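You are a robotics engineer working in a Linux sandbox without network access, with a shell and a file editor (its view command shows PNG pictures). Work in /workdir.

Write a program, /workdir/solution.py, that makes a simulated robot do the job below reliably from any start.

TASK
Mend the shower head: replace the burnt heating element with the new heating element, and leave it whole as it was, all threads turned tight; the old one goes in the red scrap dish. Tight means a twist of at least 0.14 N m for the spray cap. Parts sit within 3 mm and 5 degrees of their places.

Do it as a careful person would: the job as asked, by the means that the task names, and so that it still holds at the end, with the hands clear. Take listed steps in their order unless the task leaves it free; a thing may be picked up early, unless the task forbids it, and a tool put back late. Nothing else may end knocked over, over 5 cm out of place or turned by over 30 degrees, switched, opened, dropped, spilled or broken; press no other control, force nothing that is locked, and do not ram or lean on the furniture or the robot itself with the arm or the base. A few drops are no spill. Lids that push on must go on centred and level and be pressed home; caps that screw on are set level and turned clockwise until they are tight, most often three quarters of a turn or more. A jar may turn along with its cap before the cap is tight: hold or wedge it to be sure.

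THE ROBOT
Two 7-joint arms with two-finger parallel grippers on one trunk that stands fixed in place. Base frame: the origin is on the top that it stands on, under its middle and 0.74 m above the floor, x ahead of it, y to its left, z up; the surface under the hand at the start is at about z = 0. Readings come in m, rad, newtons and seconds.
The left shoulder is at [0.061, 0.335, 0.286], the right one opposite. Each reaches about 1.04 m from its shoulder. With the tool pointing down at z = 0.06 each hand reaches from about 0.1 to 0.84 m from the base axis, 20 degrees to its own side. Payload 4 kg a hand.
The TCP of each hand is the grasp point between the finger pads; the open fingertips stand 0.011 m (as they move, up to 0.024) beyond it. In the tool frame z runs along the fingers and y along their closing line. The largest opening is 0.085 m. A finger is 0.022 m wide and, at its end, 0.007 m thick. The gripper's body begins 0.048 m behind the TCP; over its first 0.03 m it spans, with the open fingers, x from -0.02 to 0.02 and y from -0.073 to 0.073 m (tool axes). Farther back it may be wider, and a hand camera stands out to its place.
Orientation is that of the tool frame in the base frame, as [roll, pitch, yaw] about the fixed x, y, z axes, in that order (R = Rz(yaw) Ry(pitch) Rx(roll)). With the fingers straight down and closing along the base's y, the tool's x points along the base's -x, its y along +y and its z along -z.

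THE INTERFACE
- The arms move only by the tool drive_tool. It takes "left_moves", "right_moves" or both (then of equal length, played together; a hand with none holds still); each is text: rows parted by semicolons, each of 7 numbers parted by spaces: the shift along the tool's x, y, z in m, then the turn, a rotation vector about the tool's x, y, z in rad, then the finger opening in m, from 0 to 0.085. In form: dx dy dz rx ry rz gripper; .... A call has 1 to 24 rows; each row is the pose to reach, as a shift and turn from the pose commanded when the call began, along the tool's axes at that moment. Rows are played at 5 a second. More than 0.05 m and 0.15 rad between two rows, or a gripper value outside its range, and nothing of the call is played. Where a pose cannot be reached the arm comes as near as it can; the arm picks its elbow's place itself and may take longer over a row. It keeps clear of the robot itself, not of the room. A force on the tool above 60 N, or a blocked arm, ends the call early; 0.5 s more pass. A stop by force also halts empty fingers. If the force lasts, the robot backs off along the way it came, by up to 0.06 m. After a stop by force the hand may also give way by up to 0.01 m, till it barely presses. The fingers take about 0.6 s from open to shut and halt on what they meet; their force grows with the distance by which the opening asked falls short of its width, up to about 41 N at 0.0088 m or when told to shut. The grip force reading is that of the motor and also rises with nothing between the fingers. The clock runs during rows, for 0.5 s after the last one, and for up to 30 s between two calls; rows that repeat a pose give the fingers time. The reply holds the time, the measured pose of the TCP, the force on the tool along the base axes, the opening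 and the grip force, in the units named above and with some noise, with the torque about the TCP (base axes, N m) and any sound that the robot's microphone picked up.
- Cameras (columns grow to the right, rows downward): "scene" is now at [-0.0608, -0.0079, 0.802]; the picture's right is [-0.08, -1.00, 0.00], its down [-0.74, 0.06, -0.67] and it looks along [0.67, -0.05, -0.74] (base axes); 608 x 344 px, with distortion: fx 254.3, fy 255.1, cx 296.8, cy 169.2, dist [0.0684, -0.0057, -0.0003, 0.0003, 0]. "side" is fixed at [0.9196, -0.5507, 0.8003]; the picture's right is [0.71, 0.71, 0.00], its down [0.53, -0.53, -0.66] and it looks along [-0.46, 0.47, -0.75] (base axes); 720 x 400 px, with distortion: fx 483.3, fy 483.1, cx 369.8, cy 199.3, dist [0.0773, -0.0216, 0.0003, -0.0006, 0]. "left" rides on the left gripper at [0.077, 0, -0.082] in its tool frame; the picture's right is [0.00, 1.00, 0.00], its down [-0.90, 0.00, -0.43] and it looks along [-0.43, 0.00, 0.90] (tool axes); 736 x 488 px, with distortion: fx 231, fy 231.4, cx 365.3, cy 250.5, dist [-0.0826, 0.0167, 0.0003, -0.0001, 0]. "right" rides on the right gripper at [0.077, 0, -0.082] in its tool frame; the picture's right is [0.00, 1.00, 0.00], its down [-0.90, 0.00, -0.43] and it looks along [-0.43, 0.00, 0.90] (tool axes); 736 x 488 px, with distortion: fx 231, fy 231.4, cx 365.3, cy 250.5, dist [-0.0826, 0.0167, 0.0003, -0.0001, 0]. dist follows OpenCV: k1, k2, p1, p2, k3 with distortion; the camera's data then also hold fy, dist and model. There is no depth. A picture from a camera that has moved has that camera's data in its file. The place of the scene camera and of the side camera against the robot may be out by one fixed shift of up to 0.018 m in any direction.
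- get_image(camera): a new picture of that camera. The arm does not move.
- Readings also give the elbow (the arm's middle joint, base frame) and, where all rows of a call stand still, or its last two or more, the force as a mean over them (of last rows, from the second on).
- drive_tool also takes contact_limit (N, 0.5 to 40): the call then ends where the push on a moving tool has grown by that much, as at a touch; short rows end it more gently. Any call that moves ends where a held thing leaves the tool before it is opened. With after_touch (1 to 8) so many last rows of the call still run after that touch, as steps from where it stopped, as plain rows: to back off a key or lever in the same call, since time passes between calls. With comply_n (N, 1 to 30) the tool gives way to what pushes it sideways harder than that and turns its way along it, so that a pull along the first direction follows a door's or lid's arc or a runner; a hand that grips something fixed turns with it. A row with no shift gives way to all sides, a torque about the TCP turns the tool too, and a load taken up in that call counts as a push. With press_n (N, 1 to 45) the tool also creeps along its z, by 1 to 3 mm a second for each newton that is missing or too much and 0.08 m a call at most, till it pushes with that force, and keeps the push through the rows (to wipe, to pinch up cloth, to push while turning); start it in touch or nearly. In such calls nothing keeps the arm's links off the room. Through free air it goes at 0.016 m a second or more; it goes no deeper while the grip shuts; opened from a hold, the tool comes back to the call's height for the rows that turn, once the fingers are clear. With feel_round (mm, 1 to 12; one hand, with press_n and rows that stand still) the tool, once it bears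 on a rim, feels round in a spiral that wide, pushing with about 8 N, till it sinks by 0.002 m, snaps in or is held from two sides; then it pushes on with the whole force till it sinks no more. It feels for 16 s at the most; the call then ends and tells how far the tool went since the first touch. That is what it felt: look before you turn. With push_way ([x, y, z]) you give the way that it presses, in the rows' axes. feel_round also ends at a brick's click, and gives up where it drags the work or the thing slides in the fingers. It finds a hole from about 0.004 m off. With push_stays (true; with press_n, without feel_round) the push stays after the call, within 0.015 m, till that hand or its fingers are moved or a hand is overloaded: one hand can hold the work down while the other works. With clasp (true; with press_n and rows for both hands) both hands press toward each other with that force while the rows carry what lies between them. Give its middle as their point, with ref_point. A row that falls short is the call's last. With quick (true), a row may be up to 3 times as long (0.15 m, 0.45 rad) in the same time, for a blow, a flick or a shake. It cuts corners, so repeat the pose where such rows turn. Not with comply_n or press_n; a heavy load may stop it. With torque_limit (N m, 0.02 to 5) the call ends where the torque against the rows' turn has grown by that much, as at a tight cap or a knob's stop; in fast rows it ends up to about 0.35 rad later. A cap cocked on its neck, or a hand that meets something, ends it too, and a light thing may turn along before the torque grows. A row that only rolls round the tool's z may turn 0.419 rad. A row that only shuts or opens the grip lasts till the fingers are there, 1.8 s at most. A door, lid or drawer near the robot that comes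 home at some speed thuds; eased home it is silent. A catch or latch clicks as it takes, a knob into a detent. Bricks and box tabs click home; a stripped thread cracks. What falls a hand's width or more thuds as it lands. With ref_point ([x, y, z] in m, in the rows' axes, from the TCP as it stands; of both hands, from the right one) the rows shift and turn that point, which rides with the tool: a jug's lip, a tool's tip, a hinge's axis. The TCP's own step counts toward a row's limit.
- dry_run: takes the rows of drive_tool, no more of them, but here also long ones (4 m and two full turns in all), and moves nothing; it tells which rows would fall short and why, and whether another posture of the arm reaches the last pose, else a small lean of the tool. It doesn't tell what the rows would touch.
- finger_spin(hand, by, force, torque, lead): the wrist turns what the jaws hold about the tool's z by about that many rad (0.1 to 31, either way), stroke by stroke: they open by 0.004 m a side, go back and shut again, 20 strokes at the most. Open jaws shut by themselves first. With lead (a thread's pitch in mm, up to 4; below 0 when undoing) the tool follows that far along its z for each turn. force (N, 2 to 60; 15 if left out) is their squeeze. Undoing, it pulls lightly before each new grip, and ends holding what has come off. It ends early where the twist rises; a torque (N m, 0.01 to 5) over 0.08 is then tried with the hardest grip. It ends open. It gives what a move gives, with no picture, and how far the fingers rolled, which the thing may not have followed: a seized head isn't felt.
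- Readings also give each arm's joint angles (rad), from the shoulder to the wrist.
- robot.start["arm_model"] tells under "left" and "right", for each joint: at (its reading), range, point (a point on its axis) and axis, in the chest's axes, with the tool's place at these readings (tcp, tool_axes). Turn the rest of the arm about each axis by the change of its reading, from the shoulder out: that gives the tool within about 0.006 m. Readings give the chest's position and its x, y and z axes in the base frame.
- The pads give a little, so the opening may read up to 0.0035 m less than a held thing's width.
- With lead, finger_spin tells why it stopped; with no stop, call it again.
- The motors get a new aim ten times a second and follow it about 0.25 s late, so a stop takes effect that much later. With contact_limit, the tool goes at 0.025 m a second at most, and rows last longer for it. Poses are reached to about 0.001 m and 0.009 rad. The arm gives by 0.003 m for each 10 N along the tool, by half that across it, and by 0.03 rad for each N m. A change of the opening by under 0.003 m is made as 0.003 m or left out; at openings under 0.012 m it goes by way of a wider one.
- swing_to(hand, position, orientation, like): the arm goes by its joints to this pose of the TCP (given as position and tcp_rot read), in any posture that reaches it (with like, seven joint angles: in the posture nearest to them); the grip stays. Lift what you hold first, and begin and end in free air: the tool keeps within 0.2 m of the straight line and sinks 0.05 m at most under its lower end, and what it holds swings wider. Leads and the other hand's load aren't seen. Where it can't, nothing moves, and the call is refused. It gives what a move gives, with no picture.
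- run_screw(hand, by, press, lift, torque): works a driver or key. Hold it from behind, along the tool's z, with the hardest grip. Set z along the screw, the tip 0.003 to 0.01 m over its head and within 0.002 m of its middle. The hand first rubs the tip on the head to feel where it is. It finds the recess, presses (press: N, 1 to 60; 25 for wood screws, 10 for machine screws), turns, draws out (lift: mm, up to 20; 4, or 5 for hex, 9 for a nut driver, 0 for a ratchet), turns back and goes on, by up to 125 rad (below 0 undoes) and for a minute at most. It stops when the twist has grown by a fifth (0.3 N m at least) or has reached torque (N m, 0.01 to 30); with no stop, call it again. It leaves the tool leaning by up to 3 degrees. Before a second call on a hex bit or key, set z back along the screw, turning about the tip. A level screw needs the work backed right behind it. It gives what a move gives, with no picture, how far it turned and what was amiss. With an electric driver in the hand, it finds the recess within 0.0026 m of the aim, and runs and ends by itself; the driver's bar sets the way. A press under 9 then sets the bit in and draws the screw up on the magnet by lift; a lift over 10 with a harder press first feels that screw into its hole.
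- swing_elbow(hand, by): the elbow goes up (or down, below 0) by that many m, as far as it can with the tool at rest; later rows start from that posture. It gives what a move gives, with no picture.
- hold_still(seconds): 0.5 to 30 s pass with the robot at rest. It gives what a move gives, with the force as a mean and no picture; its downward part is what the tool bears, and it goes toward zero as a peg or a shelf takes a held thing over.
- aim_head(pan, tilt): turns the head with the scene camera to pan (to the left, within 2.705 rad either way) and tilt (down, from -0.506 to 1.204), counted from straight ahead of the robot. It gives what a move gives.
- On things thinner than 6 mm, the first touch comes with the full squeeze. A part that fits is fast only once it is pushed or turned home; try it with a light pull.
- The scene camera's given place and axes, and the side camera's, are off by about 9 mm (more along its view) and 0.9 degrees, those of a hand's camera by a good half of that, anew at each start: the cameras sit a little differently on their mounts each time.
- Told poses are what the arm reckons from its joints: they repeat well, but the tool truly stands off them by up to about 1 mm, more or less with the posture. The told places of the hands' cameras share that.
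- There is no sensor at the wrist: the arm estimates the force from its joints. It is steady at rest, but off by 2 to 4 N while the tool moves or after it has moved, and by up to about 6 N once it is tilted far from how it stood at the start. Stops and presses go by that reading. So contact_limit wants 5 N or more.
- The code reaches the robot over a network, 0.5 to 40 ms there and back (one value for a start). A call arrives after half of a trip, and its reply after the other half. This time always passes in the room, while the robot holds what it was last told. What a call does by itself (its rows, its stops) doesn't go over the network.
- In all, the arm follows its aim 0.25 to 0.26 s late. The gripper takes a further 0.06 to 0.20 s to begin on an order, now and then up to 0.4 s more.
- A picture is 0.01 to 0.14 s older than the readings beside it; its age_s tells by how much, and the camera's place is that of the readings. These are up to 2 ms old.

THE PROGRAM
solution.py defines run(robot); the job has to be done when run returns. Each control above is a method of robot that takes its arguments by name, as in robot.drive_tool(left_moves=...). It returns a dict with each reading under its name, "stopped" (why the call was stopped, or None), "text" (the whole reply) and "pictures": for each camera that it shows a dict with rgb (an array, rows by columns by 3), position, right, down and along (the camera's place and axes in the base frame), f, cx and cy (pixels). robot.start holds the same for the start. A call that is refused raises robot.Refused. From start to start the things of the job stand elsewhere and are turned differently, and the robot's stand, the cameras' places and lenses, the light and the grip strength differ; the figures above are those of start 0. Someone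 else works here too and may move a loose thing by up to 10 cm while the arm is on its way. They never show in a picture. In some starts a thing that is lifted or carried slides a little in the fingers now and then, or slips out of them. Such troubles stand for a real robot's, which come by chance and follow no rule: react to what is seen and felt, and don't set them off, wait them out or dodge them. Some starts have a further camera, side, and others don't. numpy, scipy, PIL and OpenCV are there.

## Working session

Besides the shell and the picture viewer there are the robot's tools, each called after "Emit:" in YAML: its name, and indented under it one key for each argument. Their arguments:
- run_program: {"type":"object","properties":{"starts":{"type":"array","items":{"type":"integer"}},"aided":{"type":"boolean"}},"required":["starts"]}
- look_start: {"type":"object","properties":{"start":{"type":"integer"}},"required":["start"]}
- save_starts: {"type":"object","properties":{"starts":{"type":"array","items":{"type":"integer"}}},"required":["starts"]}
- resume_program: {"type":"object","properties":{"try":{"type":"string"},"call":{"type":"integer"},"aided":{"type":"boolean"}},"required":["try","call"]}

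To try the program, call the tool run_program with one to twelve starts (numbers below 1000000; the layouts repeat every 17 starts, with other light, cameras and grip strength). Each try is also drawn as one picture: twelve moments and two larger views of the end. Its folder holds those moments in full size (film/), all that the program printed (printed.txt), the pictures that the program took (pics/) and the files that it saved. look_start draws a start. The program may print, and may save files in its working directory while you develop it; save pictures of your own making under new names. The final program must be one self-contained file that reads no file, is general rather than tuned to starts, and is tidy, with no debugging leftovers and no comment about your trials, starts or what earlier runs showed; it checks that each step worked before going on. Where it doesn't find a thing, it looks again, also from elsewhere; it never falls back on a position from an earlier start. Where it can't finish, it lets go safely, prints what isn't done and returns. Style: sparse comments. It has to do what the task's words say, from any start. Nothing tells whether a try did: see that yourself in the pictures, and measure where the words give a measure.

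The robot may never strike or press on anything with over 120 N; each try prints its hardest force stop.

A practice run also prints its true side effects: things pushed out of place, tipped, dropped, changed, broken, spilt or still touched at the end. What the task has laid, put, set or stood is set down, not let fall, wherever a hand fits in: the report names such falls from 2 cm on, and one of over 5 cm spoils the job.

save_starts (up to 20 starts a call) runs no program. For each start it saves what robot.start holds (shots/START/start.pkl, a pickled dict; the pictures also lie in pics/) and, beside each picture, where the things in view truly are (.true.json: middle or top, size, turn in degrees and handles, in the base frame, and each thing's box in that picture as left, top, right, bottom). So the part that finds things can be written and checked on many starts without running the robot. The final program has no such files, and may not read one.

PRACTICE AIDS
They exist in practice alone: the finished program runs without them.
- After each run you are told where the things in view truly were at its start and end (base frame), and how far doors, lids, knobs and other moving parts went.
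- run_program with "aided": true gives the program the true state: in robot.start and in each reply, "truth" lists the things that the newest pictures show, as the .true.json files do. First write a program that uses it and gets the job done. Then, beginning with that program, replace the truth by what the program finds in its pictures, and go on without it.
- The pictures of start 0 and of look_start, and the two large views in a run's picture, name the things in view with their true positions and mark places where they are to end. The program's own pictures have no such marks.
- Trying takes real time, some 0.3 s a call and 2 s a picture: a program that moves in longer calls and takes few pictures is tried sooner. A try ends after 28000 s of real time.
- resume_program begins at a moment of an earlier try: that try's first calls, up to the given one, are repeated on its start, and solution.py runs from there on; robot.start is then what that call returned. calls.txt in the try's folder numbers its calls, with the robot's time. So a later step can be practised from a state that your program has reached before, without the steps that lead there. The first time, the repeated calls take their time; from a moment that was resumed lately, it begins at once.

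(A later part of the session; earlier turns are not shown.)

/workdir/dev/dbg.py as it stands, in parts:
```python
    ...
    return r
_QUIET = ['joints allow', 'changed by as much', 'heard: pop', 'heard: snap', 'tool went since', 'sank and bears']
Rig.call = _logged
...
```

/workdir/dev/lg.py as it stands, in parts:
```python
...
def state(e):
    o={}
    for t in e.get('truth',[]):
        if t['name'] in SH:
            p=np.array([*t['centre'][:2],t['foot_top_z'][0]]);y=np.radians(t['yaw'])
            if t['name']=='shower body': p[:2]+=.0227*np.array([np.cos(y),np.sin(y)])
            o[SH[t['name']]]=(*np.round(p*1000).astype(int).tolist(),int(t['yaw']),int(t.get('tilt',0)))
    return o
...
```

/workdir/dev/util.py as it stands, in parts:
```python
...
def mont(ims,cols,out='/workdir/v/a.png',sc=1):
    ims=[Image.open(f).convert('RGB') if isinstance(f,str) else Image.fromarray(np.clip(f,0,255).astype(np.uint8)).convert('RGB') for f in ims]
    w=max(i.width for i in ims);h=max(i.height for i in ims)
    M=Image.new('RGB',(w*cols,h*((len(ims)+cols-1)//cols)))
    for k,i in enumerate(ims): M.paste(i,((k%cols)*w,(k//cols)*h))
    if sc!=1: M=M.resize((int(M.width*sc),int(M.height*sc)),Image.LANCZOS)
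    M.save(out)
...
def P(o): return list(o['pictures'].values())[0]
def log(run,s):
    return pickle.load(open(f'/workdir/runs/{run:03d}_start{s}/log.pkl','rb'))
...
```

Emit:
run_program:
  starts: [106,110,111,112,113,114,115,116,117,118]
  aided: true

```text
start 106: the program ran to its end; ended at 618 s after 408 calls; force stops 0; side effects: none; picture: runs/034_start106/film.png
truly, at the start (base frame, m): shower body middle [0.611, -0.252, 0.033], turned -39.0 degrees; new heating element middle [0.872, -0.235, 0.026], turned 29.0 degrees; spray cap middle [0.629, -0.266, 0.084], turned -39.0 degrees; shower scrap top [0.428, -0.21, 0.004], turned 8.0 degrees; shower leaflet middle [0.672, 0.142, 0.133], turned -8.0 degrees; red scrap dish middle [0.428, -0.21, 0.013], turned 8.0 degrees
truly, at the end (base frame, m): shower body middle [0.612, -0.253, 0.033], turned -39.0 degrees; new heating element middle [0.629, -0.267, 0.058], turned -39.0 degrees; spray cap middle [0.629, -0.267, 0.084], turned -39.0 degrees; burnt heating element middle [0.43, -0.209, 0.026], turned 45.0 degrees; shower scrap top [0.428, -0.21, 0.004], turned 8.0 degrees
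The new element is in, the shower head is shut tight and the burnt element is in the dish.
cpu 42

start 110: the program ran to its end; ended at 647 s after 450 calls; force stops 0; side effects: none; picture: runs/034_start110/film.png
truly, at the start (base frame, m): shower body middle [0.616, -0.266, 0.033], turned -40.0 degrees; new heating element middle [0.829, -0.216, 0.026], turned 9.0 degrees; spray cap middle [0.634, -0.281, 0.084], turned -40.0 degrees; shower scrap top [0.426, -0.194, 0.004], turned 4.0 degrees; shower leaflet middle [0.654, 0.193, 0.133], turned 18.0 degrees; red scrap dish middle [0.426, -0.194, 0.013], turned 4.0 degrees
truly, at the end (base frame, m): shower body middle [0.616, -0.267, 0.033], turned -41.0 degrees; new heating element middle [0.633, -0.282, 0.058], turned -41.0 degrees; spray cap middle [0.633, -0.282, 0.084], turned -41.0 degrees; burnt heating element middle [0.43, -0.176, 0.026], turned 35.0 degrees; shower scrap top [0.427, -0.176, 0.004], turned 17.0 degrees
The new element is in, the shower head is shut tight and the burnt element is in the dish.
cpu 33

start 111: the program ran to its end; ended at 1019 s after 597 calls; force stops 0; side effects: none; picture: runs/034_start111/film.png
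truly, at the start (base frame, m): shower body middle [0.663, -0.21, 0.033], turned 1.0 degrees; new heating element middle [0.879, -0.189, 0.026], turned -7.0 degrees; spray cap middle [0.685, -0.21, 0.084], turned 1.0 degrees; shower scrap top [0.427, -0.2, 0.004], turned 3.0 degrees; shower leaflet middle [0.661, 0.126, 0.133], turned -10.0 degrees; red scrap dish middle [0.427, -0.2, 0.013], turned 3.0 degrees
truly, at the end (base frame, m): shower body middle [0.552, -0.294, 0.033], turned 43.0 degrees; baffle disc middle [0.387, -0.061, 0.008], turned 36.0 degrees; new heating element middle [0.569, -0.279, 0.058], turned 44.0 degrees; heating chamber middle [0.569, -0.278, 0.066], turned 40.0 degrees; spray cap middle [0.568, -0.106, 0.028], turned -107.0 degrees; burnt heating element middle [0.427, -0.198, 0.026], turned 68.0 degrees; shower scrap top [0.427, -0.2, 0.004], turned 3.0 degrees
> 541 settle/move/order stops so far: 2
   > 542 settle/move/order stops so far: 2
   > 543 settle/move/order stops so far: 2
   > 544 close_on/grip/order stops so far: 2
   > 545 pull/move/order stops so far: 2
   > 546 unload/move/order stops so far: 2
   > 547 unload/move/order stops so far: 2
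   > 548 unload/move/order stops so far: 2
   > 549 withdraw/grip/order stops so far: 2
   > 550 withdraw/move/order stops so far: 2
   > 551 withdraw/move/order stops so far: 2
   > 552 go/swing/order stops so far: 2
   > 553 go/swing/order stops so far: 2
   > 554 go/swing/order stops so far: 2
   > 555 go/swing/order stops so far: 2
   > 556 go/move/order stops so far: 2
   > 558 lower/move/order stops so far: 2
   > 559 touch_down/move/order stops so far: 2
   > 560 release/grip/order stops so far: 2
   > 561 release/move/order stops so far: 2
   > 562 take/grip/order stops so far: 2
   > 563 go/swing/order stops so far: 2
   > 565 close_on/move/order stops so far: 2
   > 566 close_on/move/order stops so far: 2
   > 567 settle/move/order stops so far: 2
   > 568 close_on/grip/order stops so far: 2
   > 569 take/move/order stops so far: 2
   > 570 go/swing/order stops so far: 2
   > 571 go/swing/order stops so far: 2
   > 573 insert/move/order stops so far: 2
   > 575 settle/move/order stops so far: 2
   > 576 touch_down/move/order stops so far: 2
   > 577 mount/press/order stops so far: 2
   > 578 mount/press/order stops so far: 2
   > 579 unload/move/order stops so far: 2
   > 580 unload/move/order stops so far: 2
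   > 581 release/grip/order stops so far: 2
   > 582 release/move/order stops so far: 2
   > 584 push_home/grip/order stops so far: 2
   > 585 settle/move/order stops so far: 2
   > 586 settle/move/order stops so far: 2
   > 587 settle/move/order stops so far: 2
   > 588 settle/move/order stops so far: 2
   > 589 settle/move/order stops so far: 2
   > 590 touch_down/move/order stops so far: 2
   > 591 release/grip/order stops so far: 2
   > 592 release/move/order stops so far: 2
  T@592 mount/push_home
Trouble: the heating chamber does not snap in.
   > 593 withdraw/grip/order stops so far: 2
   > 594 withdraw/move/order stops so far: 2
   > 595 withdraw/move/order stops so far: 2
   > 596 withdraw/grip/order stops so far: 2
   > 597 go/swing/order stops so far: 2
Stopped because the heating chamber does not snap in. Not done: put in the heating chamber; put in the baffle disc; put in the spray cap; put the shower head back; clear the hands
cpu 116

start 112: the program ran to its end; ended at 531 s after 332 calls; force stops 0; side effects: none; picture: runs/034_start112/film.png
truly, at the start (base frame, m): shower body middle [0.318, -0.266, 0.033], turned -31.0 degrees; new heating element middle [0.558, -0.183, 0.026], turned -34.0 degrees; spray cap middle [0.338, -0.278, 0.084], turned -31.0 degrees; shower scrap top [0.124, -0.164, 0.004], turned 18.0 degrees; shower leaflet middle [0.356, 0.159, 0.133], turned 16.0 degrees; small green tray middle [0.558, -0.183, 0.006], turned -34.0 degrees
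truly, at the end (base frame, m): shower body middle [0.326, -0.267, 0.033], turned -37.0 degrees; new heating element middle [0.345, -0.28, 0.058], turned -37.0 degrees; spray cap middle [0.345, -0.28, 0.084], turned -42.0 degrees; burnt heating element middle [0.125, -0.161, 0.026], turned 67.0 degrees; shower scrap top [0.124, -0.164, 0.004], turned 18.0 degrees; guava middle [0.511, 0.736, 0.395], turned -90.0 degrees
truly, parts that move: kitchen light switch slides from 0 (shut) to 4 (open) mm: -0 at the start, -0 to -0 on the way, -0 at the end
The new element is in, the shower head is shut tight and the burnt element is in the dish.
cpu 21

start 113: the program ran to its end; ended at 630 s after 391 calls; force stops 0; side effects: none; picture: runs/034_start113/film.png
truly, at the start (base frame, m): shower body middle [0.636, -0.151, 0.033], turned -29.0 degrees; new heating element middle [0.855, -0.295, 0.026], turned 15.0 degrees; spray cap middle [0.656, -0.162, 0.084], turned -29.0 degrees; shower scrap top [0.442, -0.223, 0.004], turned -21.0 degrees; shower leaflet middle [0.669, 0.138, 0.133], turned -17.0 degrees; red scrap dish middle [0.442, -0.223, 0.013], turned -21.0 degrees
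truly, at the end (base frame, m): shower body middle [0.635, -0.15, 0.033], turned -29.0 degrees; new heating element middle [0.655, -0.162, 0.058], turned -29.0 degrees; spray cap middle [0.655, -0.162, 0.084], turned 134.0 degrees; burnt heating element middle [0.443, -0.225, 0.026], turned -23.0 degrees; shower scrap top [0.442, -0.223, 0.004], turned -21.0 degrees
The new element is in, the shower head is shut tight and the burnt element is in the dish.
cpu 49

start 114: the program ran to its end; ended at 595 s after 407 calls; force stops 0; side effects: none; picture: runs/034_start114/film.png
truly, at the start (base frame, m): shower body middle [0.616, -0.155, 0.033], turned 5.0 degrees; new heating element middle [0.816, -0.164, 0.026], turned -4.0 degrees; spray cap middle [0.639, -0.153, 0.084], turned 5.0 degrees; shower scrap top [0.422, -0.22, 0.004], turned -1.0 degrees; shower leaflet middle [0.695, 0.164, 0.133], turned -2.0 degrees; red scrap dish middle [0.422, -0.22, 0.013], turned -1.0 degrees
truly, at the end (base frame, m): shower body middle [0.617, -0.154, 0.033], turned 5.0 degrees; new heating element middle [0.64, -0.152, 0.058], turned 5.0 degrees; spray cap middle [0.64, -0.152, 0.084], turned -4.0 degrees; burnt heating element middle [0.423, -0.22, 0.026], turned 0.0 degrees; shower scrap top [0.422, -0.22, 0.004], turned -1.0 degrees
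The new element is in, the shower head is shut tight and the burnt element is in the dish.
cpu 46

start 115: the program ran to its end; ended at 589 s after 485 calls; force stops 0; side effects: none; picture: runs/034_start115/film.png
truly, at the start (base frame, m): shower body middle [0.497, 0.022, 0.033], turned -4.0 degrees; new heating element middle [0.751, 0.151, 0.026], turned 65.0 degrees; spray cap middle [0.52, 0.02, 0.084], turned -4.0 degrees; shower scrap top [0.363, -0.109, 0.004], turned 33.0 degrees; shower leaflet middle [0.313, 0.304, 0.133], turned 39.0 degrees; red scrap dish middle [0.363, -0.109, 0.013], turned 33.0 degrees
truly, at the end (base frame, m): shower body middle [0.536, 0.018, 0.033], turned 149.0 degrees; new heating element middle [0.751, 0.151, 0.026], turned 65.0 degrees; spray cap middle [0.516, 0.03, 0.089], turned 26.0 degrees; shower scrap top [0.363, -0.109, 0.004], turned 33.0 degrees; guava middle [-0.018, 0.811, 0.395], turned -45.0 degrees
truly, parts that move: syrup box flap turns from 0 (shut) to 150 (open) degrees: 4 at the start, 4 to 4 on the way, 4 at the end
  T@269 remove/unscrew/screw
Trouble: the wrist has no room to turn the cap.
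  T@406 remove/unscrew/screw
Trouble: the wrist has no room to turn the cap.
  T@428 remove/unscrew
Trouble: the spray cap does not come loose.
  T@453 remove/unscrew
Trouble: the spray cap does not come loose.
  T@475 remove/unscrew
Trouble: the spray cap does not come loose.
Stopped because the spray cap does not come loose. Not done: take out the spray cap; take out the baffle disc; take out the heating chamber; take out the burnt element; put in the new element; put in the heating chamber; put in the baffle disc; put in the spray cap; put the shower head back; clear the hands
cpu 20

start 116: the program ran to its end; ended at 598 s after 434 calls; force stops 0; side effects: none; picture: runs/034_start116/film.png
truly, at the start (base frame, m): shower body middle [0.463, 0.042, 0.033], turned 75.0 degrees; new heating element middle [0.65, 0.172, 0.026], turned 50.0 degrees; spray cap middle [0.469, 0.063, 0.084], turned 75.0 degrees; shower scrap top [0.389, -0.146, 0.004], turned 41.0 degrees; shower leaflet middle [0.3, 0.291, 0.133], turned 40.0 degrees; red scrap dish middle [0.389, -0.146, 0.013], turned 41.0 degrees; small green tray middle [0.65, 0.172, 0.006], turned 50.0 degrees
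truly, at the end (base frame, m): shower body middle [0.471, 0.038, 0.033], turned 65.0 degrees; new heating element middle [0.48, 0.059, 0.058], turned 66.0 degrees; spray cap middle [0.48, 0.059, 0.084], turned 63.0 degrees; burnt heating element middle [0.391, -0.145, 0.026], turned 45.0 degrees; shower scrap top [0.389, -0.146, 0.004], turned 41.0 degrees
truly, parts that move: syrup box flap turns from 0 (shut) to 150 (open) degrees: 4 at the start, 4 to 4 on the way, 4 at the end
The new element is in, the shower head is shut tight and the burnt element is in the dish.
cpu 18

start 117: the program ran to its end; ended at 599 s after 394 calls; force stops 0; side effects: none; picture: runs/034_start117/film.png
truly, at the start (base frame, m): shower body middle [0.25, 0.281, 0.033], turned 103.0 degrees; new heating element middle [0.328, 0.535, 0.026], turned 69.0 degrees; spray cap middle [0.245, 0.303, 0.084], turned 103.0 degrees; shower scrap top [0.212, 0.086, 0.004], turned 83.0 degrees; small green tray middle [0.328, 0.535, 0.006], turned 69.0 degrees; red scrap dish middle [0.212, 0.086, 0.013], turned 83.0 degrees
truly, at the end (base frame, m): shower body middle [0.338, -0.015, 0.033], turned 115.0 degrees; baffle disc middle [0.329, 0.007, 0.092], turned 115.0 degrees; new heating element middle [0.328, 0.006, 0.058], turned 114.0 degrees; spray cap middle [0.341, -0.124, 0.042], turned 62.0 degrees; burnt heating element middle [0.211, 0.088, 0.026], turned 135.0 degrees; shower scrap top [0.212, 0.086, 0.004], turned 83.0 degrees
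   > 347 go/swing/order stopped (right hand): the held thing left the tool; the commanded pose is now the measured one
  T@347 insert/approach/go/swing/order
Trouble: the spray cap slipped out.
  T@358 take/approach/search/inspect/choose
Trouble: the right hand has no room to get there.
  T@369 take/approach/search/inspect/choose
Trouble: the right hand has no room to get there.
  T@380 take/approach/search/inspect/choose
Trouble: the right hand has no room to get there.
  T@391 take/approach/search/inspect/choose
Trouble: the right hand has no room to get there.
Stopped because the right hand has no room to get there. Not done: put in the spray cap; put the shower head back; clear the hands
cpu 19

start 118: the program ran to its end; ended at 550 s after 351 calls; force stops 0; side effects: none; picture: runs/034_start118/film.png
truly, at the start (base frame, m): shower body middle [0.426, -0.212, 0.033], turned 49.0 degrees; new heating element middle [0.662, -0.285, 0.026], turned -3.0 degrees; spray cap middle [0.441, -0.195, 0.084], turned 49.0 degrees; shower scrap top [0.22, -0.218, 0.004], turned -1.0 degrees; shower leaflet middle [0.468, 0.157, 0.133], turned 4.0 degrees; small green tray middle [0.662, -0.285, 0.006], turned -3.0 degrees
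truly, at the end (base frame, m): shower body middle [0.432, -0.211, 0.033], turned 38.0 degrees; new heating element middle [0.45, -0.197, 0.058], turned 38.0 degrees; spray cap middle [0.45, -0.197, 0.084], turned 34.0 degrees; burnt heating element middle [0.222, -0.216, 0.026], turned 45.0 degrees; shower scrap top [0.22, -0.218, 0.004], turned -1.0 degrees
truly, parts that move: kitchen light switch slides from 0 (shut) to 4 (open) mm: -0 at the start, -0 to -0 on the way, -0 at the end
The new element is in, the shower head is shut tight and the burnt element is in the dish.
cpu 40
```

```bash
cd /workdir/dev && sed -i "s/'sank and bears'/'sank and bears', 'stops so far'/" dbg.py; grep -v "stops so far" ../runs/034_start111/printed.txt | cut -c1-200 | head -20; python lg.py 34 111 285 350 | grep -v "settle\|swing" | cut -c1-150
```

```text
   > 154 pull/hold_down/order stopped in row 8 (left hand): the arm was blocked; the commanded pose is now the measured one
  T@172 remove/pull
Trouble: the heating chamber does not come off.
  T@334 mount/push_home
Trouble: the heating chamber does not snap in.
  T@413 mount/push_home
Trouble: the heating chamber does not snap in.
  T@496 mount/push_home
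Trouble: the heating chamber does not snap in.
   > 511 pull/hold_down/order stopped in row 8 (left hand): the arm was blocked (hand on something outside); the commanded pose is now the measured one
  T@514 mount/remove/pull/close_on
Trouble: the fingers met something at the heating chamber.
  T@592 mount/push_home
Trouble: the heating chamber does not snap in.
Stopped because the heating chamber does not snap in. Not done: put in the heating chamber; put in the baffle disc; put in the spray cap; put the shower head back; clear the hands
cpu 116
289 515 touch_down/move/order r 566.5 -273.0 89.8 y-139 w15.5 F3,2,1  STOP N(564,-273,37,43,2)
290 517 mount/press/order r 567.7 -272.6 89.4 y-139 w15.5 F-2,-0,13 T-0.19  B(565,-273,0,42,0) N(566,-273,37,42,1)
291 518 mount/press/order r 567.4 -272.7 88.5 y-139 w15.5 F-4,-0,22 T0.09  N(565,-273,36,42,0)
292 519 unload/move/order r 567.4 -272.7 88.5 y-139 w15.5 F-0,0,11   
293 520 unload/move/order r 567.4 -272.7 88.5 y-139 w15.5 F2,0,5   
294 521 release/grip/order r 567.3 -272.7 88.4 y-138 w31.9 F2,0,-0   
295 522 release/move/order r 566.8 -272.8 131.1 y-138 w31.9 F0,1,-1   
296 522 watch_body/look/look r 566.8 -272.8 131.1 y-138 w31.9 F0,1,-1   
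297 524 take/grip/order r 566.8 -272.8 130.9 y-138 w61.9 F0,1,-1   
299 527 approach/look/look r 711.5 -113.8 93.9 y-135 w61.5 F1,-2,1   
300 528 close_on/move/order r 691.8 -133.6 94.0 y-135 w61.5 F1,-1,1   
301 530 close_on/move/order r 692.1 -134.7 54.3 y-135 w61.5 F2,-1,-0   
306 535 close_on/grip/order r 692.0 -133.9 54.2 y-135 w43.3 F2,-0,-0   
307 536 take/move/order r 692.0 -134.3 89.2 y-135 w43.3 F0,-0,-1   H(689,-136,35,101,0)
310 553 approach/look/look r 609.1 -283.4 152.9 y165 w43.3 F2,-1,0   
311 554 insert/move/order r 567.5 -273.5 152.6 y165 w43.3 F1,-1,-2   H(565,-274,99,41,0)
312 554 insert/look/look r 567.5 -273.5 152.6 y165 w43.3 F1,-1,-2   
318 561 touch_down/move/order r 568.5 -272.5 90.2 y165 w43.3 F-1,-0,2  STOP H(565,-273,37,41,0)
319 562 mount/press/order r 568.9 -272.6 90.1 y165 w43.3 F-2,-0,12 T-0.10  
320 564 mount/press/order r 569.1 -272.7 90.1 y165 w43.3 F-5,-0,22 T-0.09  H(566,-273,37,41,0)
321 564 unload/move/order r 569.0 -272.7 90.2 y165 w43.3 F-2,-0,11   H(565,-273,37,41,0)
322 565 unload/move/order r 568.8 -272.7 90.3 y165 w43.3 F-0,0,5   
323 566 release/grip/order r 568.8 -272.6 88.2 y165 w61.9 F1,-2,0   
324 568 release/move/order r 567.9 -272.6 133.3 y165 w61.9 F1,-1,1   
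325 568 watch_body/look/look r 567.9 -272.6 133.3 y165 w61.9 F1,-1,1   
326 569 push_home/grip/order r 567.8 -272.5 133.0 y165 w20.4 F1,-1,1   
332 575 touch_down/move/order r 567.7 -272.5 113.6 y165 w20.4 F0,-1,0  STOP H(566,-273,37,42,0)
333 576 release/grip/order r 567.6 -272.6 113.5 y165 w62.4 F1,-1,-1   H(565,-273,37,42,0)
334 577 release/move/order r 567.6 -271.9 158.6 y165 w62.4 F0,0,-0   
335 578 withdraw/grip/order r 567.5 -271.9 158.3 y165 w62.4 F0,0,-0   
336 580 withdraw/move/order r 567.3 -272.2 178.4 y165 w62.4 F0,-1,0   
337 581 withdraw/move/order r 567.4 -272.5 228.4 y165 w62.4 F1,0,1   
338 582 withdraw/grip/order l 179.6 637.5 599.8 y69 w85.3 F2,1,2   
339 583 hold_down/grip/order r 567.3 -272.5 228.0 y165 w62.4 F1,0,1   
340 584 hold_down/grip/order l 179.6 637.5 599.8 y69 w85.3 F2,1,2   
342 588 hold_down/look/look r 567.3 -272.1 130.1 y90 w62.4 F2,0,0   
346 613 watch_body/look/look r 567.5 -272.1 130.4 y90 w62.4 F2,0,0   
347 614 hold_down/move/order l 535.6 -263.3 86.1 y-16 w85.3 F-1,-1,-3   
348 617 touch_down/move/order l 535.3 -264.5 77.7 y-16 w85.3 F0,-1,-2  STOP 
349 619 pull/hold_down/order l 539.1 -268.7 76.7 y-14 w85.7 F-7,7,39 T0.41  B(569,-277,0,42,0) N(569,-277,36,42,0) H(569,-276,37,42,0)
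350 619 watch_body/look/look r 567.4 -272.2 131.0 y90 w62.4 F2,0,0   
```

```bash
cd /workdir/dev && python lg.py 34 111 0 999 push_home | grep -A1 "touch_down" | cut -c1-130; python lg.py 33 104 0 999 push_home | tail -9| cut -c1-130;  python lg.py 34 111 151 205 | grep -v "settle\|swing\|withdraw" | cut -c1-150; python lg.py 34 111 508 514 | cut -c1-150
```

```text
332 575 touch_down/move/order r 567.7 -272.5 113.6 y165 w20.4 F0,-1,0  STOP H(566,-273,37,42,0)
333 576 release/grip/order r 567.6 -272.6 113.5 y165 w62.4 F1,-1,-1   H(565,-273,37,42,0)
--
411 703 touch_down/move/order r 568.9 -274.0 114.1 y90 w20.4 F-1,2,1  STOP H(568,-274,37,40,0)
412 704 release/grip/order r 568.1 -274.0 113.5 y90 w61.9 F3,-1,3   H(567,-274,37,39,0)
--
494 828 touch_down/move/order r 571.7 -275.7 113.8 y74 w19.9 F0,-0,1  STOP H(570,-276,37,40,0)
495 830 release/grip/order r 571.5 -275.7 113.8 y74 w62.4 F1,0,1   H(569,-276,37,40,0)
--
590 1008 touch_down/move/order r 572.5 -277.6 113.6 y16 w20.4 F1,-1,4  STOP 
591 1010 release/grip/order r 572.4 -277.6 113.5 y16 w61.9 F1,-1,3   
336 471 settle/move/order l 482.2 63.6 119.1 y137 w19.9 F1,-0,0   
337 473 touch_down/move/order l 482.9 63.6 109.8 y137 w19.9 F-0,1,1  STOP 
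338 475 push_home/press/order l 483.7 62.9 108.8 y137 w20.7 F-6,4,30 T0.14  H(483,63,36,25,1)
339 477 push_home/press/order l 484.6 62.8 107.9 y137 w18.4 F-6,3,39 T0.08  B(484,63,0,23,0) N(484,63,36,23,0) H(484,63,36,25,0)
340 478 unload/move/order l 484.7 62.8 108.2 y137 w17.3 F-0,0,17   
341 479 unload/move/order l 484.6 62.9 108.4 y137 w16.0 F1,-1,8   
342 480 unload/move/order l 482.0 63.1 108.8 y137 w19.6 F-1,-0,2  STOP N(483,63,36,23,0) H(483,63,36,25,0)
343 482 release/grip/order l 482.0 63.0 108.7 y137 w61.9 F-0,-0,2   
344 483 release/move/order l 481.7 63.3 152.9 y137 w61.9 F-0,1,-0   
151 267 watch_body/look/look r 561.1 -271.8 129.9 y-15 w61.5 F2,0,1   
152 268 hold_down/move/order l 529.5 -263.6 88.2 y-15 w85.3 F-1,-1,-3   
153 271 touch_down/move/order l 529.1 -264.6 78.6 y-15 w85.3 F1,-1,-1  STOP 
154 274 pull/hold_down/order l 532.4 -274.1 75.9 y-10 w85.3 F-0,-1,-1 T0.09 STOP B(559,-273,0,37,0) H(559,-273,36,37,0)
155 274 watch_body/look/look r 561.0 -271.8 129.9 y-15 w61.5 F1,1,1   
156 274 close_on/move/order r 561.0 -271.8 129.9 y-15 w61.5 F1,1,1   
157 277 close_on/move/order r 562.5 -272.6 89.8 y-15 w61.5 F2,-0,1   B(559,-272,0,37,0)
159 279 close_on/grip/order r 560.8 -272.8 89.9 y-15 w43.7 F1,2,-1   B(558,-273,0,37,0) H(558,-273,36,37,0)
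160 280 pull/move/order r 560.8 -272.7 90.1 y-15 w43.7 F2,1,-3   
161 281 pull/move/order r 561.0 -272.8 92.0 y-15 w43.7 F2,1,-5   B(558,-273,2,37,0) H(559,-273,38,37,0)
162 282 pull/move/order r 561.1 -272.9 93.8 y-15 w43.7 F3,0,-8   B(559,-273,3,37,1) H(559,-273,40,37,1)
163 283 pull/move/order r 561.2 -272.5 95.3 y-15 w43.7 F3,2,-9   B(560,-274,3,38,2) H(559,-273,41,38,2)
164 284 pull/move/order r 561.0 -273.1 97.2 y-15 w43.7 F3,2,-12   B(560,-274,5,38,2) H(559,-274,43,38,2)
165 285 pull/move/order r 561.3 -273.1 98.8 y-15 w43.7 F3,1,-11   B(560,-274,6,38,2) H(559,-274,44,38,2)
166 286 pull/move/order r 561.5 -273.2 99.9 y-15 w43.7 F2,2,-12   B(561,-275,6,38,3) H(559,-274,45,38,3)
167 286 pull/move/order r 561.7 -272.8 101.8 y-15 w43.7 F3,1,-13   B(561,-275,7,38,3) H(560,-274,47,38,3)
168 287 pull/move/order r 561.8 -273.2 102.8 y-15 w43.7 F2,2,-14   B(561,-275,8,38,3)
169 288 pull/move/order r 561.5 -272.7 104.8 y-15 w43.7 F4,-0,-16   B(562,-275,8,38,5) H(560,-274,49,38,4)
170 289 pull/move/order r 561.3 -273.1 105.9 y-15 w43.7 F3,0,-17   B(562,-276,7,38,5) H(560,-274,50,38,5)
171 290 pull/move/order r 561.2 -273.3 107.8 y-15 w43.7 F2,2,-18   B(563,-277,5,38,7) H(560,-274,50,38,7)
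172 293 touch_down/move/order r 562.5 -272.3 94.6 y-15 w43.7 F1,1,6   B(564,-275,-7,39,6) H(561,-273,38,39,6)
182 320 hold_down/grip/order r 560.6 -271.9 159.9 y-15 w62.4 F2,-1,2   
183 321 hold_down/grip/order l 180.3 637.5 600.1 y69 w85.3 F1,0,0   
184 322 go/move/order r 561.9 -272.8 130.6 y-15 w62.4 F2,-1,0   
185 322 hold_down/look/look r 561.9 -272.8 130.6 y-15 w62.4 F2,-1,0   
190 346 watch_body/look/look r 561.8 -272.7 130.6 y-15 w62.4 F2,-1,0   
191 348 hold_down/move/order l 533.8 -262.3 87.2 y-14 w85.3 F-1,-1,-2   
192 350 touch_down/move/order l 533.7 -262.1 78.7 y-16 w85.3 F-0,-2,1  STOP 
193 352 pull/hold_down/order l 537.4 -266.1 77.9 y-15 w85.7 F-8,7,39 T0.31  B(565,-274,0,42,0) H(565,-274,36,42,0)
194 352 watch_body/look/look r 561.7 -272.7 131.1 y-15 w62.4 F2,-1,0   
195 353 close_on/move/order r 567.9 -273.8 130.6 y-15 w62.4 F0,1,-0   
196 356 close_on/move/order r 567.8 -273.6 90.6 y-15 w62.4 F1,-1,0   B(566,-274,0,42,0) H(566,-274,36,42,0)
202 361 close_on/grip/order r 568.2 -274.1 89.7 y-15 w43.3 F2,-0,-1   B(566,-275,0,42,0) H(566,-275,36,42,0)
203 362 pull/move/order r 568.3 -274.1 89.7 y-15 w43.3 F3,-0,-5   
204 363 pull/move/order r 568.3 -274.2 89.7 y-15 w43.3 F3,0,-9   B(566,-275,0,41,0) H(566,-275,36,41,0)
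205 364 pull/move/order r 568.4 -274.3 89.8 y-15 w43.3 F5,-1,-14   
508 862 watch_body/look/look r 571.6 -276.4 130.4 y0 w62.4 F-0,0,2   
509 864 hold_down/move/order l 544.6 -275.4 88.3 y180 w85.3 F-0,-0,-1   
510 866 touch_down/move/order l 544.2 -276.1 79.7 y180 w85.3 F-1,-1,1  STOP 
511 869 pull/hold_down/order l 549.2 -285.3 75.7 y-176 w85.7 F-1,0,1 T-0.05 STOP B(571,-278,0,42,0) N(571,-278,36,42,0) H(572,-278,37,40,0)
512 869 watch_body/look/look r 571.6 -276.4 130.4 y0 w62.4 F-0,1,1   B(571,-279,0,42,0)
513 870 close_on/move/order r 573.7 -278.5 130.6 y0 w62.4 F1,-0,1   N(571,-279,36,42,0) H(572,-279,37,40,0)
514 872 close_on/move/order r 574.6 -276.7 101.1 y-0 w62.4 F2,-1,2  STOP N(571,-279,36,43,0) H(571,-279,37,41,0)
```

```bash
cd /workdir/dev && python - <<'E'
from util import *
from lg import state
S,L=log(34,115)
for k,e in enumerate(L,1):
    if 50<k<135 and e['who'][-2] in('twist','swing'): 
        print(k,e['who'][-3],np.round(e['left_joint angles'],2),np.round(e['left_position'],3),np.round(e['left_force']),state(e).get('B'),state(e).get('C'))
print(S['arm_model']['left']['range'])
E
```

```text
60 go [ 0.55  0.6  -0.03  1.54  0.02  1.    0.46] [0.481 0.059 0.154] [ 1. -1. -6.] (481, 60, 35, -4, 0) (481, 60, 91, -4, 0)
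70 unscrew [-0.06  1.11 -1.45  1.49  1.1   1.5   1.61] [0.486 0.052 0.154] [-1. -0.  0.] (486, 52, 0, -2, 0) (485, 52, 56, -2, 0)
81 regrip [-0.06  1.23 -1.52  1.54  1.22  1.53  2.24] [0.485 0.052 0.119] [ 1. -0. -1.] (486, 52, 0, -2, 0) (485, 52, 56, -2, 0)
90 screw [-0.06  1.22 -1.49  1.54  1.22  1.51  2.16] [0.486 0.051 0.116] [-3.  4. 25.] (486, 52, 0, -2, 0) (485, 52, 56, 1, 0)
94 regrip [-0.05  1.34 -1.65  1.54  1.34  1.66  2.91] [0.486 0.052 0.112] [ 2. -0. -1.] (485, 52, 0, -3, 0) (485, 52, 56, 1, 0)
103 screw [-0.05  1.32 -1.63  1.53  1.32  1.64  2.83] [0.487 0.05  0.116] [-2.  4. 28.] (487, 52, 0, -2, 0) (487, 52, 56, 6, 0)
108 regrip [-0.05  1.32 -1.63  1.53  1.32  1.64  2.92] [0.487 0.05  0.114] [-0.  1. -0.] (487, 52, 0, -2, 0) (487, 52, 56, 6, 0)
116 screw [-0.05  1.31 -1.62  1.53  1.31  1.63  2.89] [0.488 0.05  0.116] [-5.  7. 30.] (487, 51, 0, -2, 0) (487, 52, 56, 8, 0)
121 regrip [-0.05  1.31 -1.62  1.52  1.31  1.62  2.94] [0.487 0.05  0.114] [ 1.  2. -0.] (487, 52, 0, -1, 0) (487, 52, 56, 8, 0)
130 screw [-0.05  1.29 -1.59  1.52  1.29  1.61  2.84] [0.488 0.05  0.116] [-5.  6. 29.] (488, 52, 0, -1, 0) (488, 52, 56, 13, 0)
[[-3.05433, 3.05433], [-2.19911, 2.19911], [-3.05433, 3.05433], [0.03491, 2.53073], [-3.05433, 3.05433], [-2.04204, 2.04204], [-3.05433, 3.05433]]
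```

```bash
cd /workdir/dev && python lg.py 34 117 343 358 | cut -c1-150; python - <<'E'
from util import *
S,L=log(34,117)
ims=[P(e)['rgb'] for e in L[347:358] if e['control']=='get_image']
for e in L[347:358]:
    for t in e['truth']:
        if 'cap' in t['name']: x=t
print(x)
import os
print(sorted(os.listdir('/workdir/runs/034_start117/film')))
mont(ims+sorted(glob.glob('/workdir/runs/034_start117/film/end*.png')),2)
E
python lg.py 34 110 0 999 ch | grep "R(" | cut -c1-170
```

```text
343 538 settle/move/order r 315.8 -194.2 61.9 y-105 w62.3 F1,-1,-1   
344 539 settle/move/order r 315.7 -194.3 63.1 y-105 w62.3 F0,-1,-2   
345 541 close_on/grip/order r 315.7 -194.3 63.1 y-105 w43.5 F0,-1,-0   
346 542 take/move/order r 315.4 -194.4 98.1 y-105 w43.5 F-1,-2,-1   C(315,-194,35,-32,0)
347 546 go/swing/order r 338.2 -124.4 164.3 y-20 w0.0 F1,0,0  STOP B(328,6,0,115,0) D(329,7,84,115,0) N(328,6,36,114,0) H(328,6,36,116,0) C(341,-124,-
348 547 withdraw/grip/order r 338.5 -124.3 164.1 y-20 w18.0 F-0,-1,-2   
349 548 withdraw/grip/order l 179.6 637.2 600.5 y69 w84.7 F1,0,0   
350 550 take/grip/order r 338.5 -124.4 164.1 y-20 w62.1 F-1,-1,-1   
351 552 go/swing/order r 308.5 -132.0 102.4 y15 w62.1 F1,-1,0   
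352 552 approach/look/look r 308.5 -132.0 102.4 y15 w62.1 F1,-1,0   
353 555 go/swing/order r 289.5 -160.4 280.2 y36 w62.1 F0,-1,-1   
354 555 inspect/look/look r 289.5 -160.4 280.2 y36 w62.1 F0,-1,-1   
355 557 go/swing/order r 288.5 -160.1 163.1 y36 w62.1 F0,-2,0   
356 557 inspect/look/look r 288.5 -160.1 163.1 y36 w62.1 F0,-2,0   
357 558 go/swing/order r 286.7 -22.6 162.9 y53 w62.1 F1,-1,-1   
358 558 inspect/look/look r 286.7 -22.6 162.9 y53 w62.1 F1,-1,-1   
{'name': 'spray cap', 'centre': [0.341, -0.124, 0.042], 'size': [0.12, 0.12, 0.056], 'yaw': 62.0, 'tilt': 15, 'foot_top_z': [-0.003, 0.087]}
['00_0s.png', '01_31s.png', '02_43s.png', '03_74s.png', '04_105s.png', '05_153s.png', '06_205s.png', '07_268s.png', '08_332s.png', '09_412s.png', '10_509s.png', '11_599s.png']
1 1 rise/move/order l 457.4 47.7 379.8 y-180 w85.3 F0,0,-0   B(633,-281,0,-40,0) N(829,-216,4,9,0) C(634,-281,56,-40,0) R(426,-194,0,4,0)
421 608 screw/twist/order r 579.1 -279.7 115.1 y-96 w43.5 F1,-4,30 T0.50  B(580,-281,0,-29,0) N(579,-281,36,-29,0) C(579,-281,56,-29,0) O(431,-177,4,34,0) R(428,-177,0,16
423 609 unload/move/order r 578.7 -280.2 115.2 y-97 w43.5 F4,-3,14   B(579,-281,0,-30,0) N(579,-282,36,-30,0) C(579,-282,56,-30,0) O(431,-176,4,35,0) R(428,-176,0,17,0)
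425 610 unload/move/order r 576.7 -280.3 115.4 y-97 w43.5 F3,-3,5   B(578,-281,0,-30,0) N(577,-282,36,-30,0) C(577,-282,56,-30,0) O(430,-176,4,35,0) R(427,-176,0,17,0)
```

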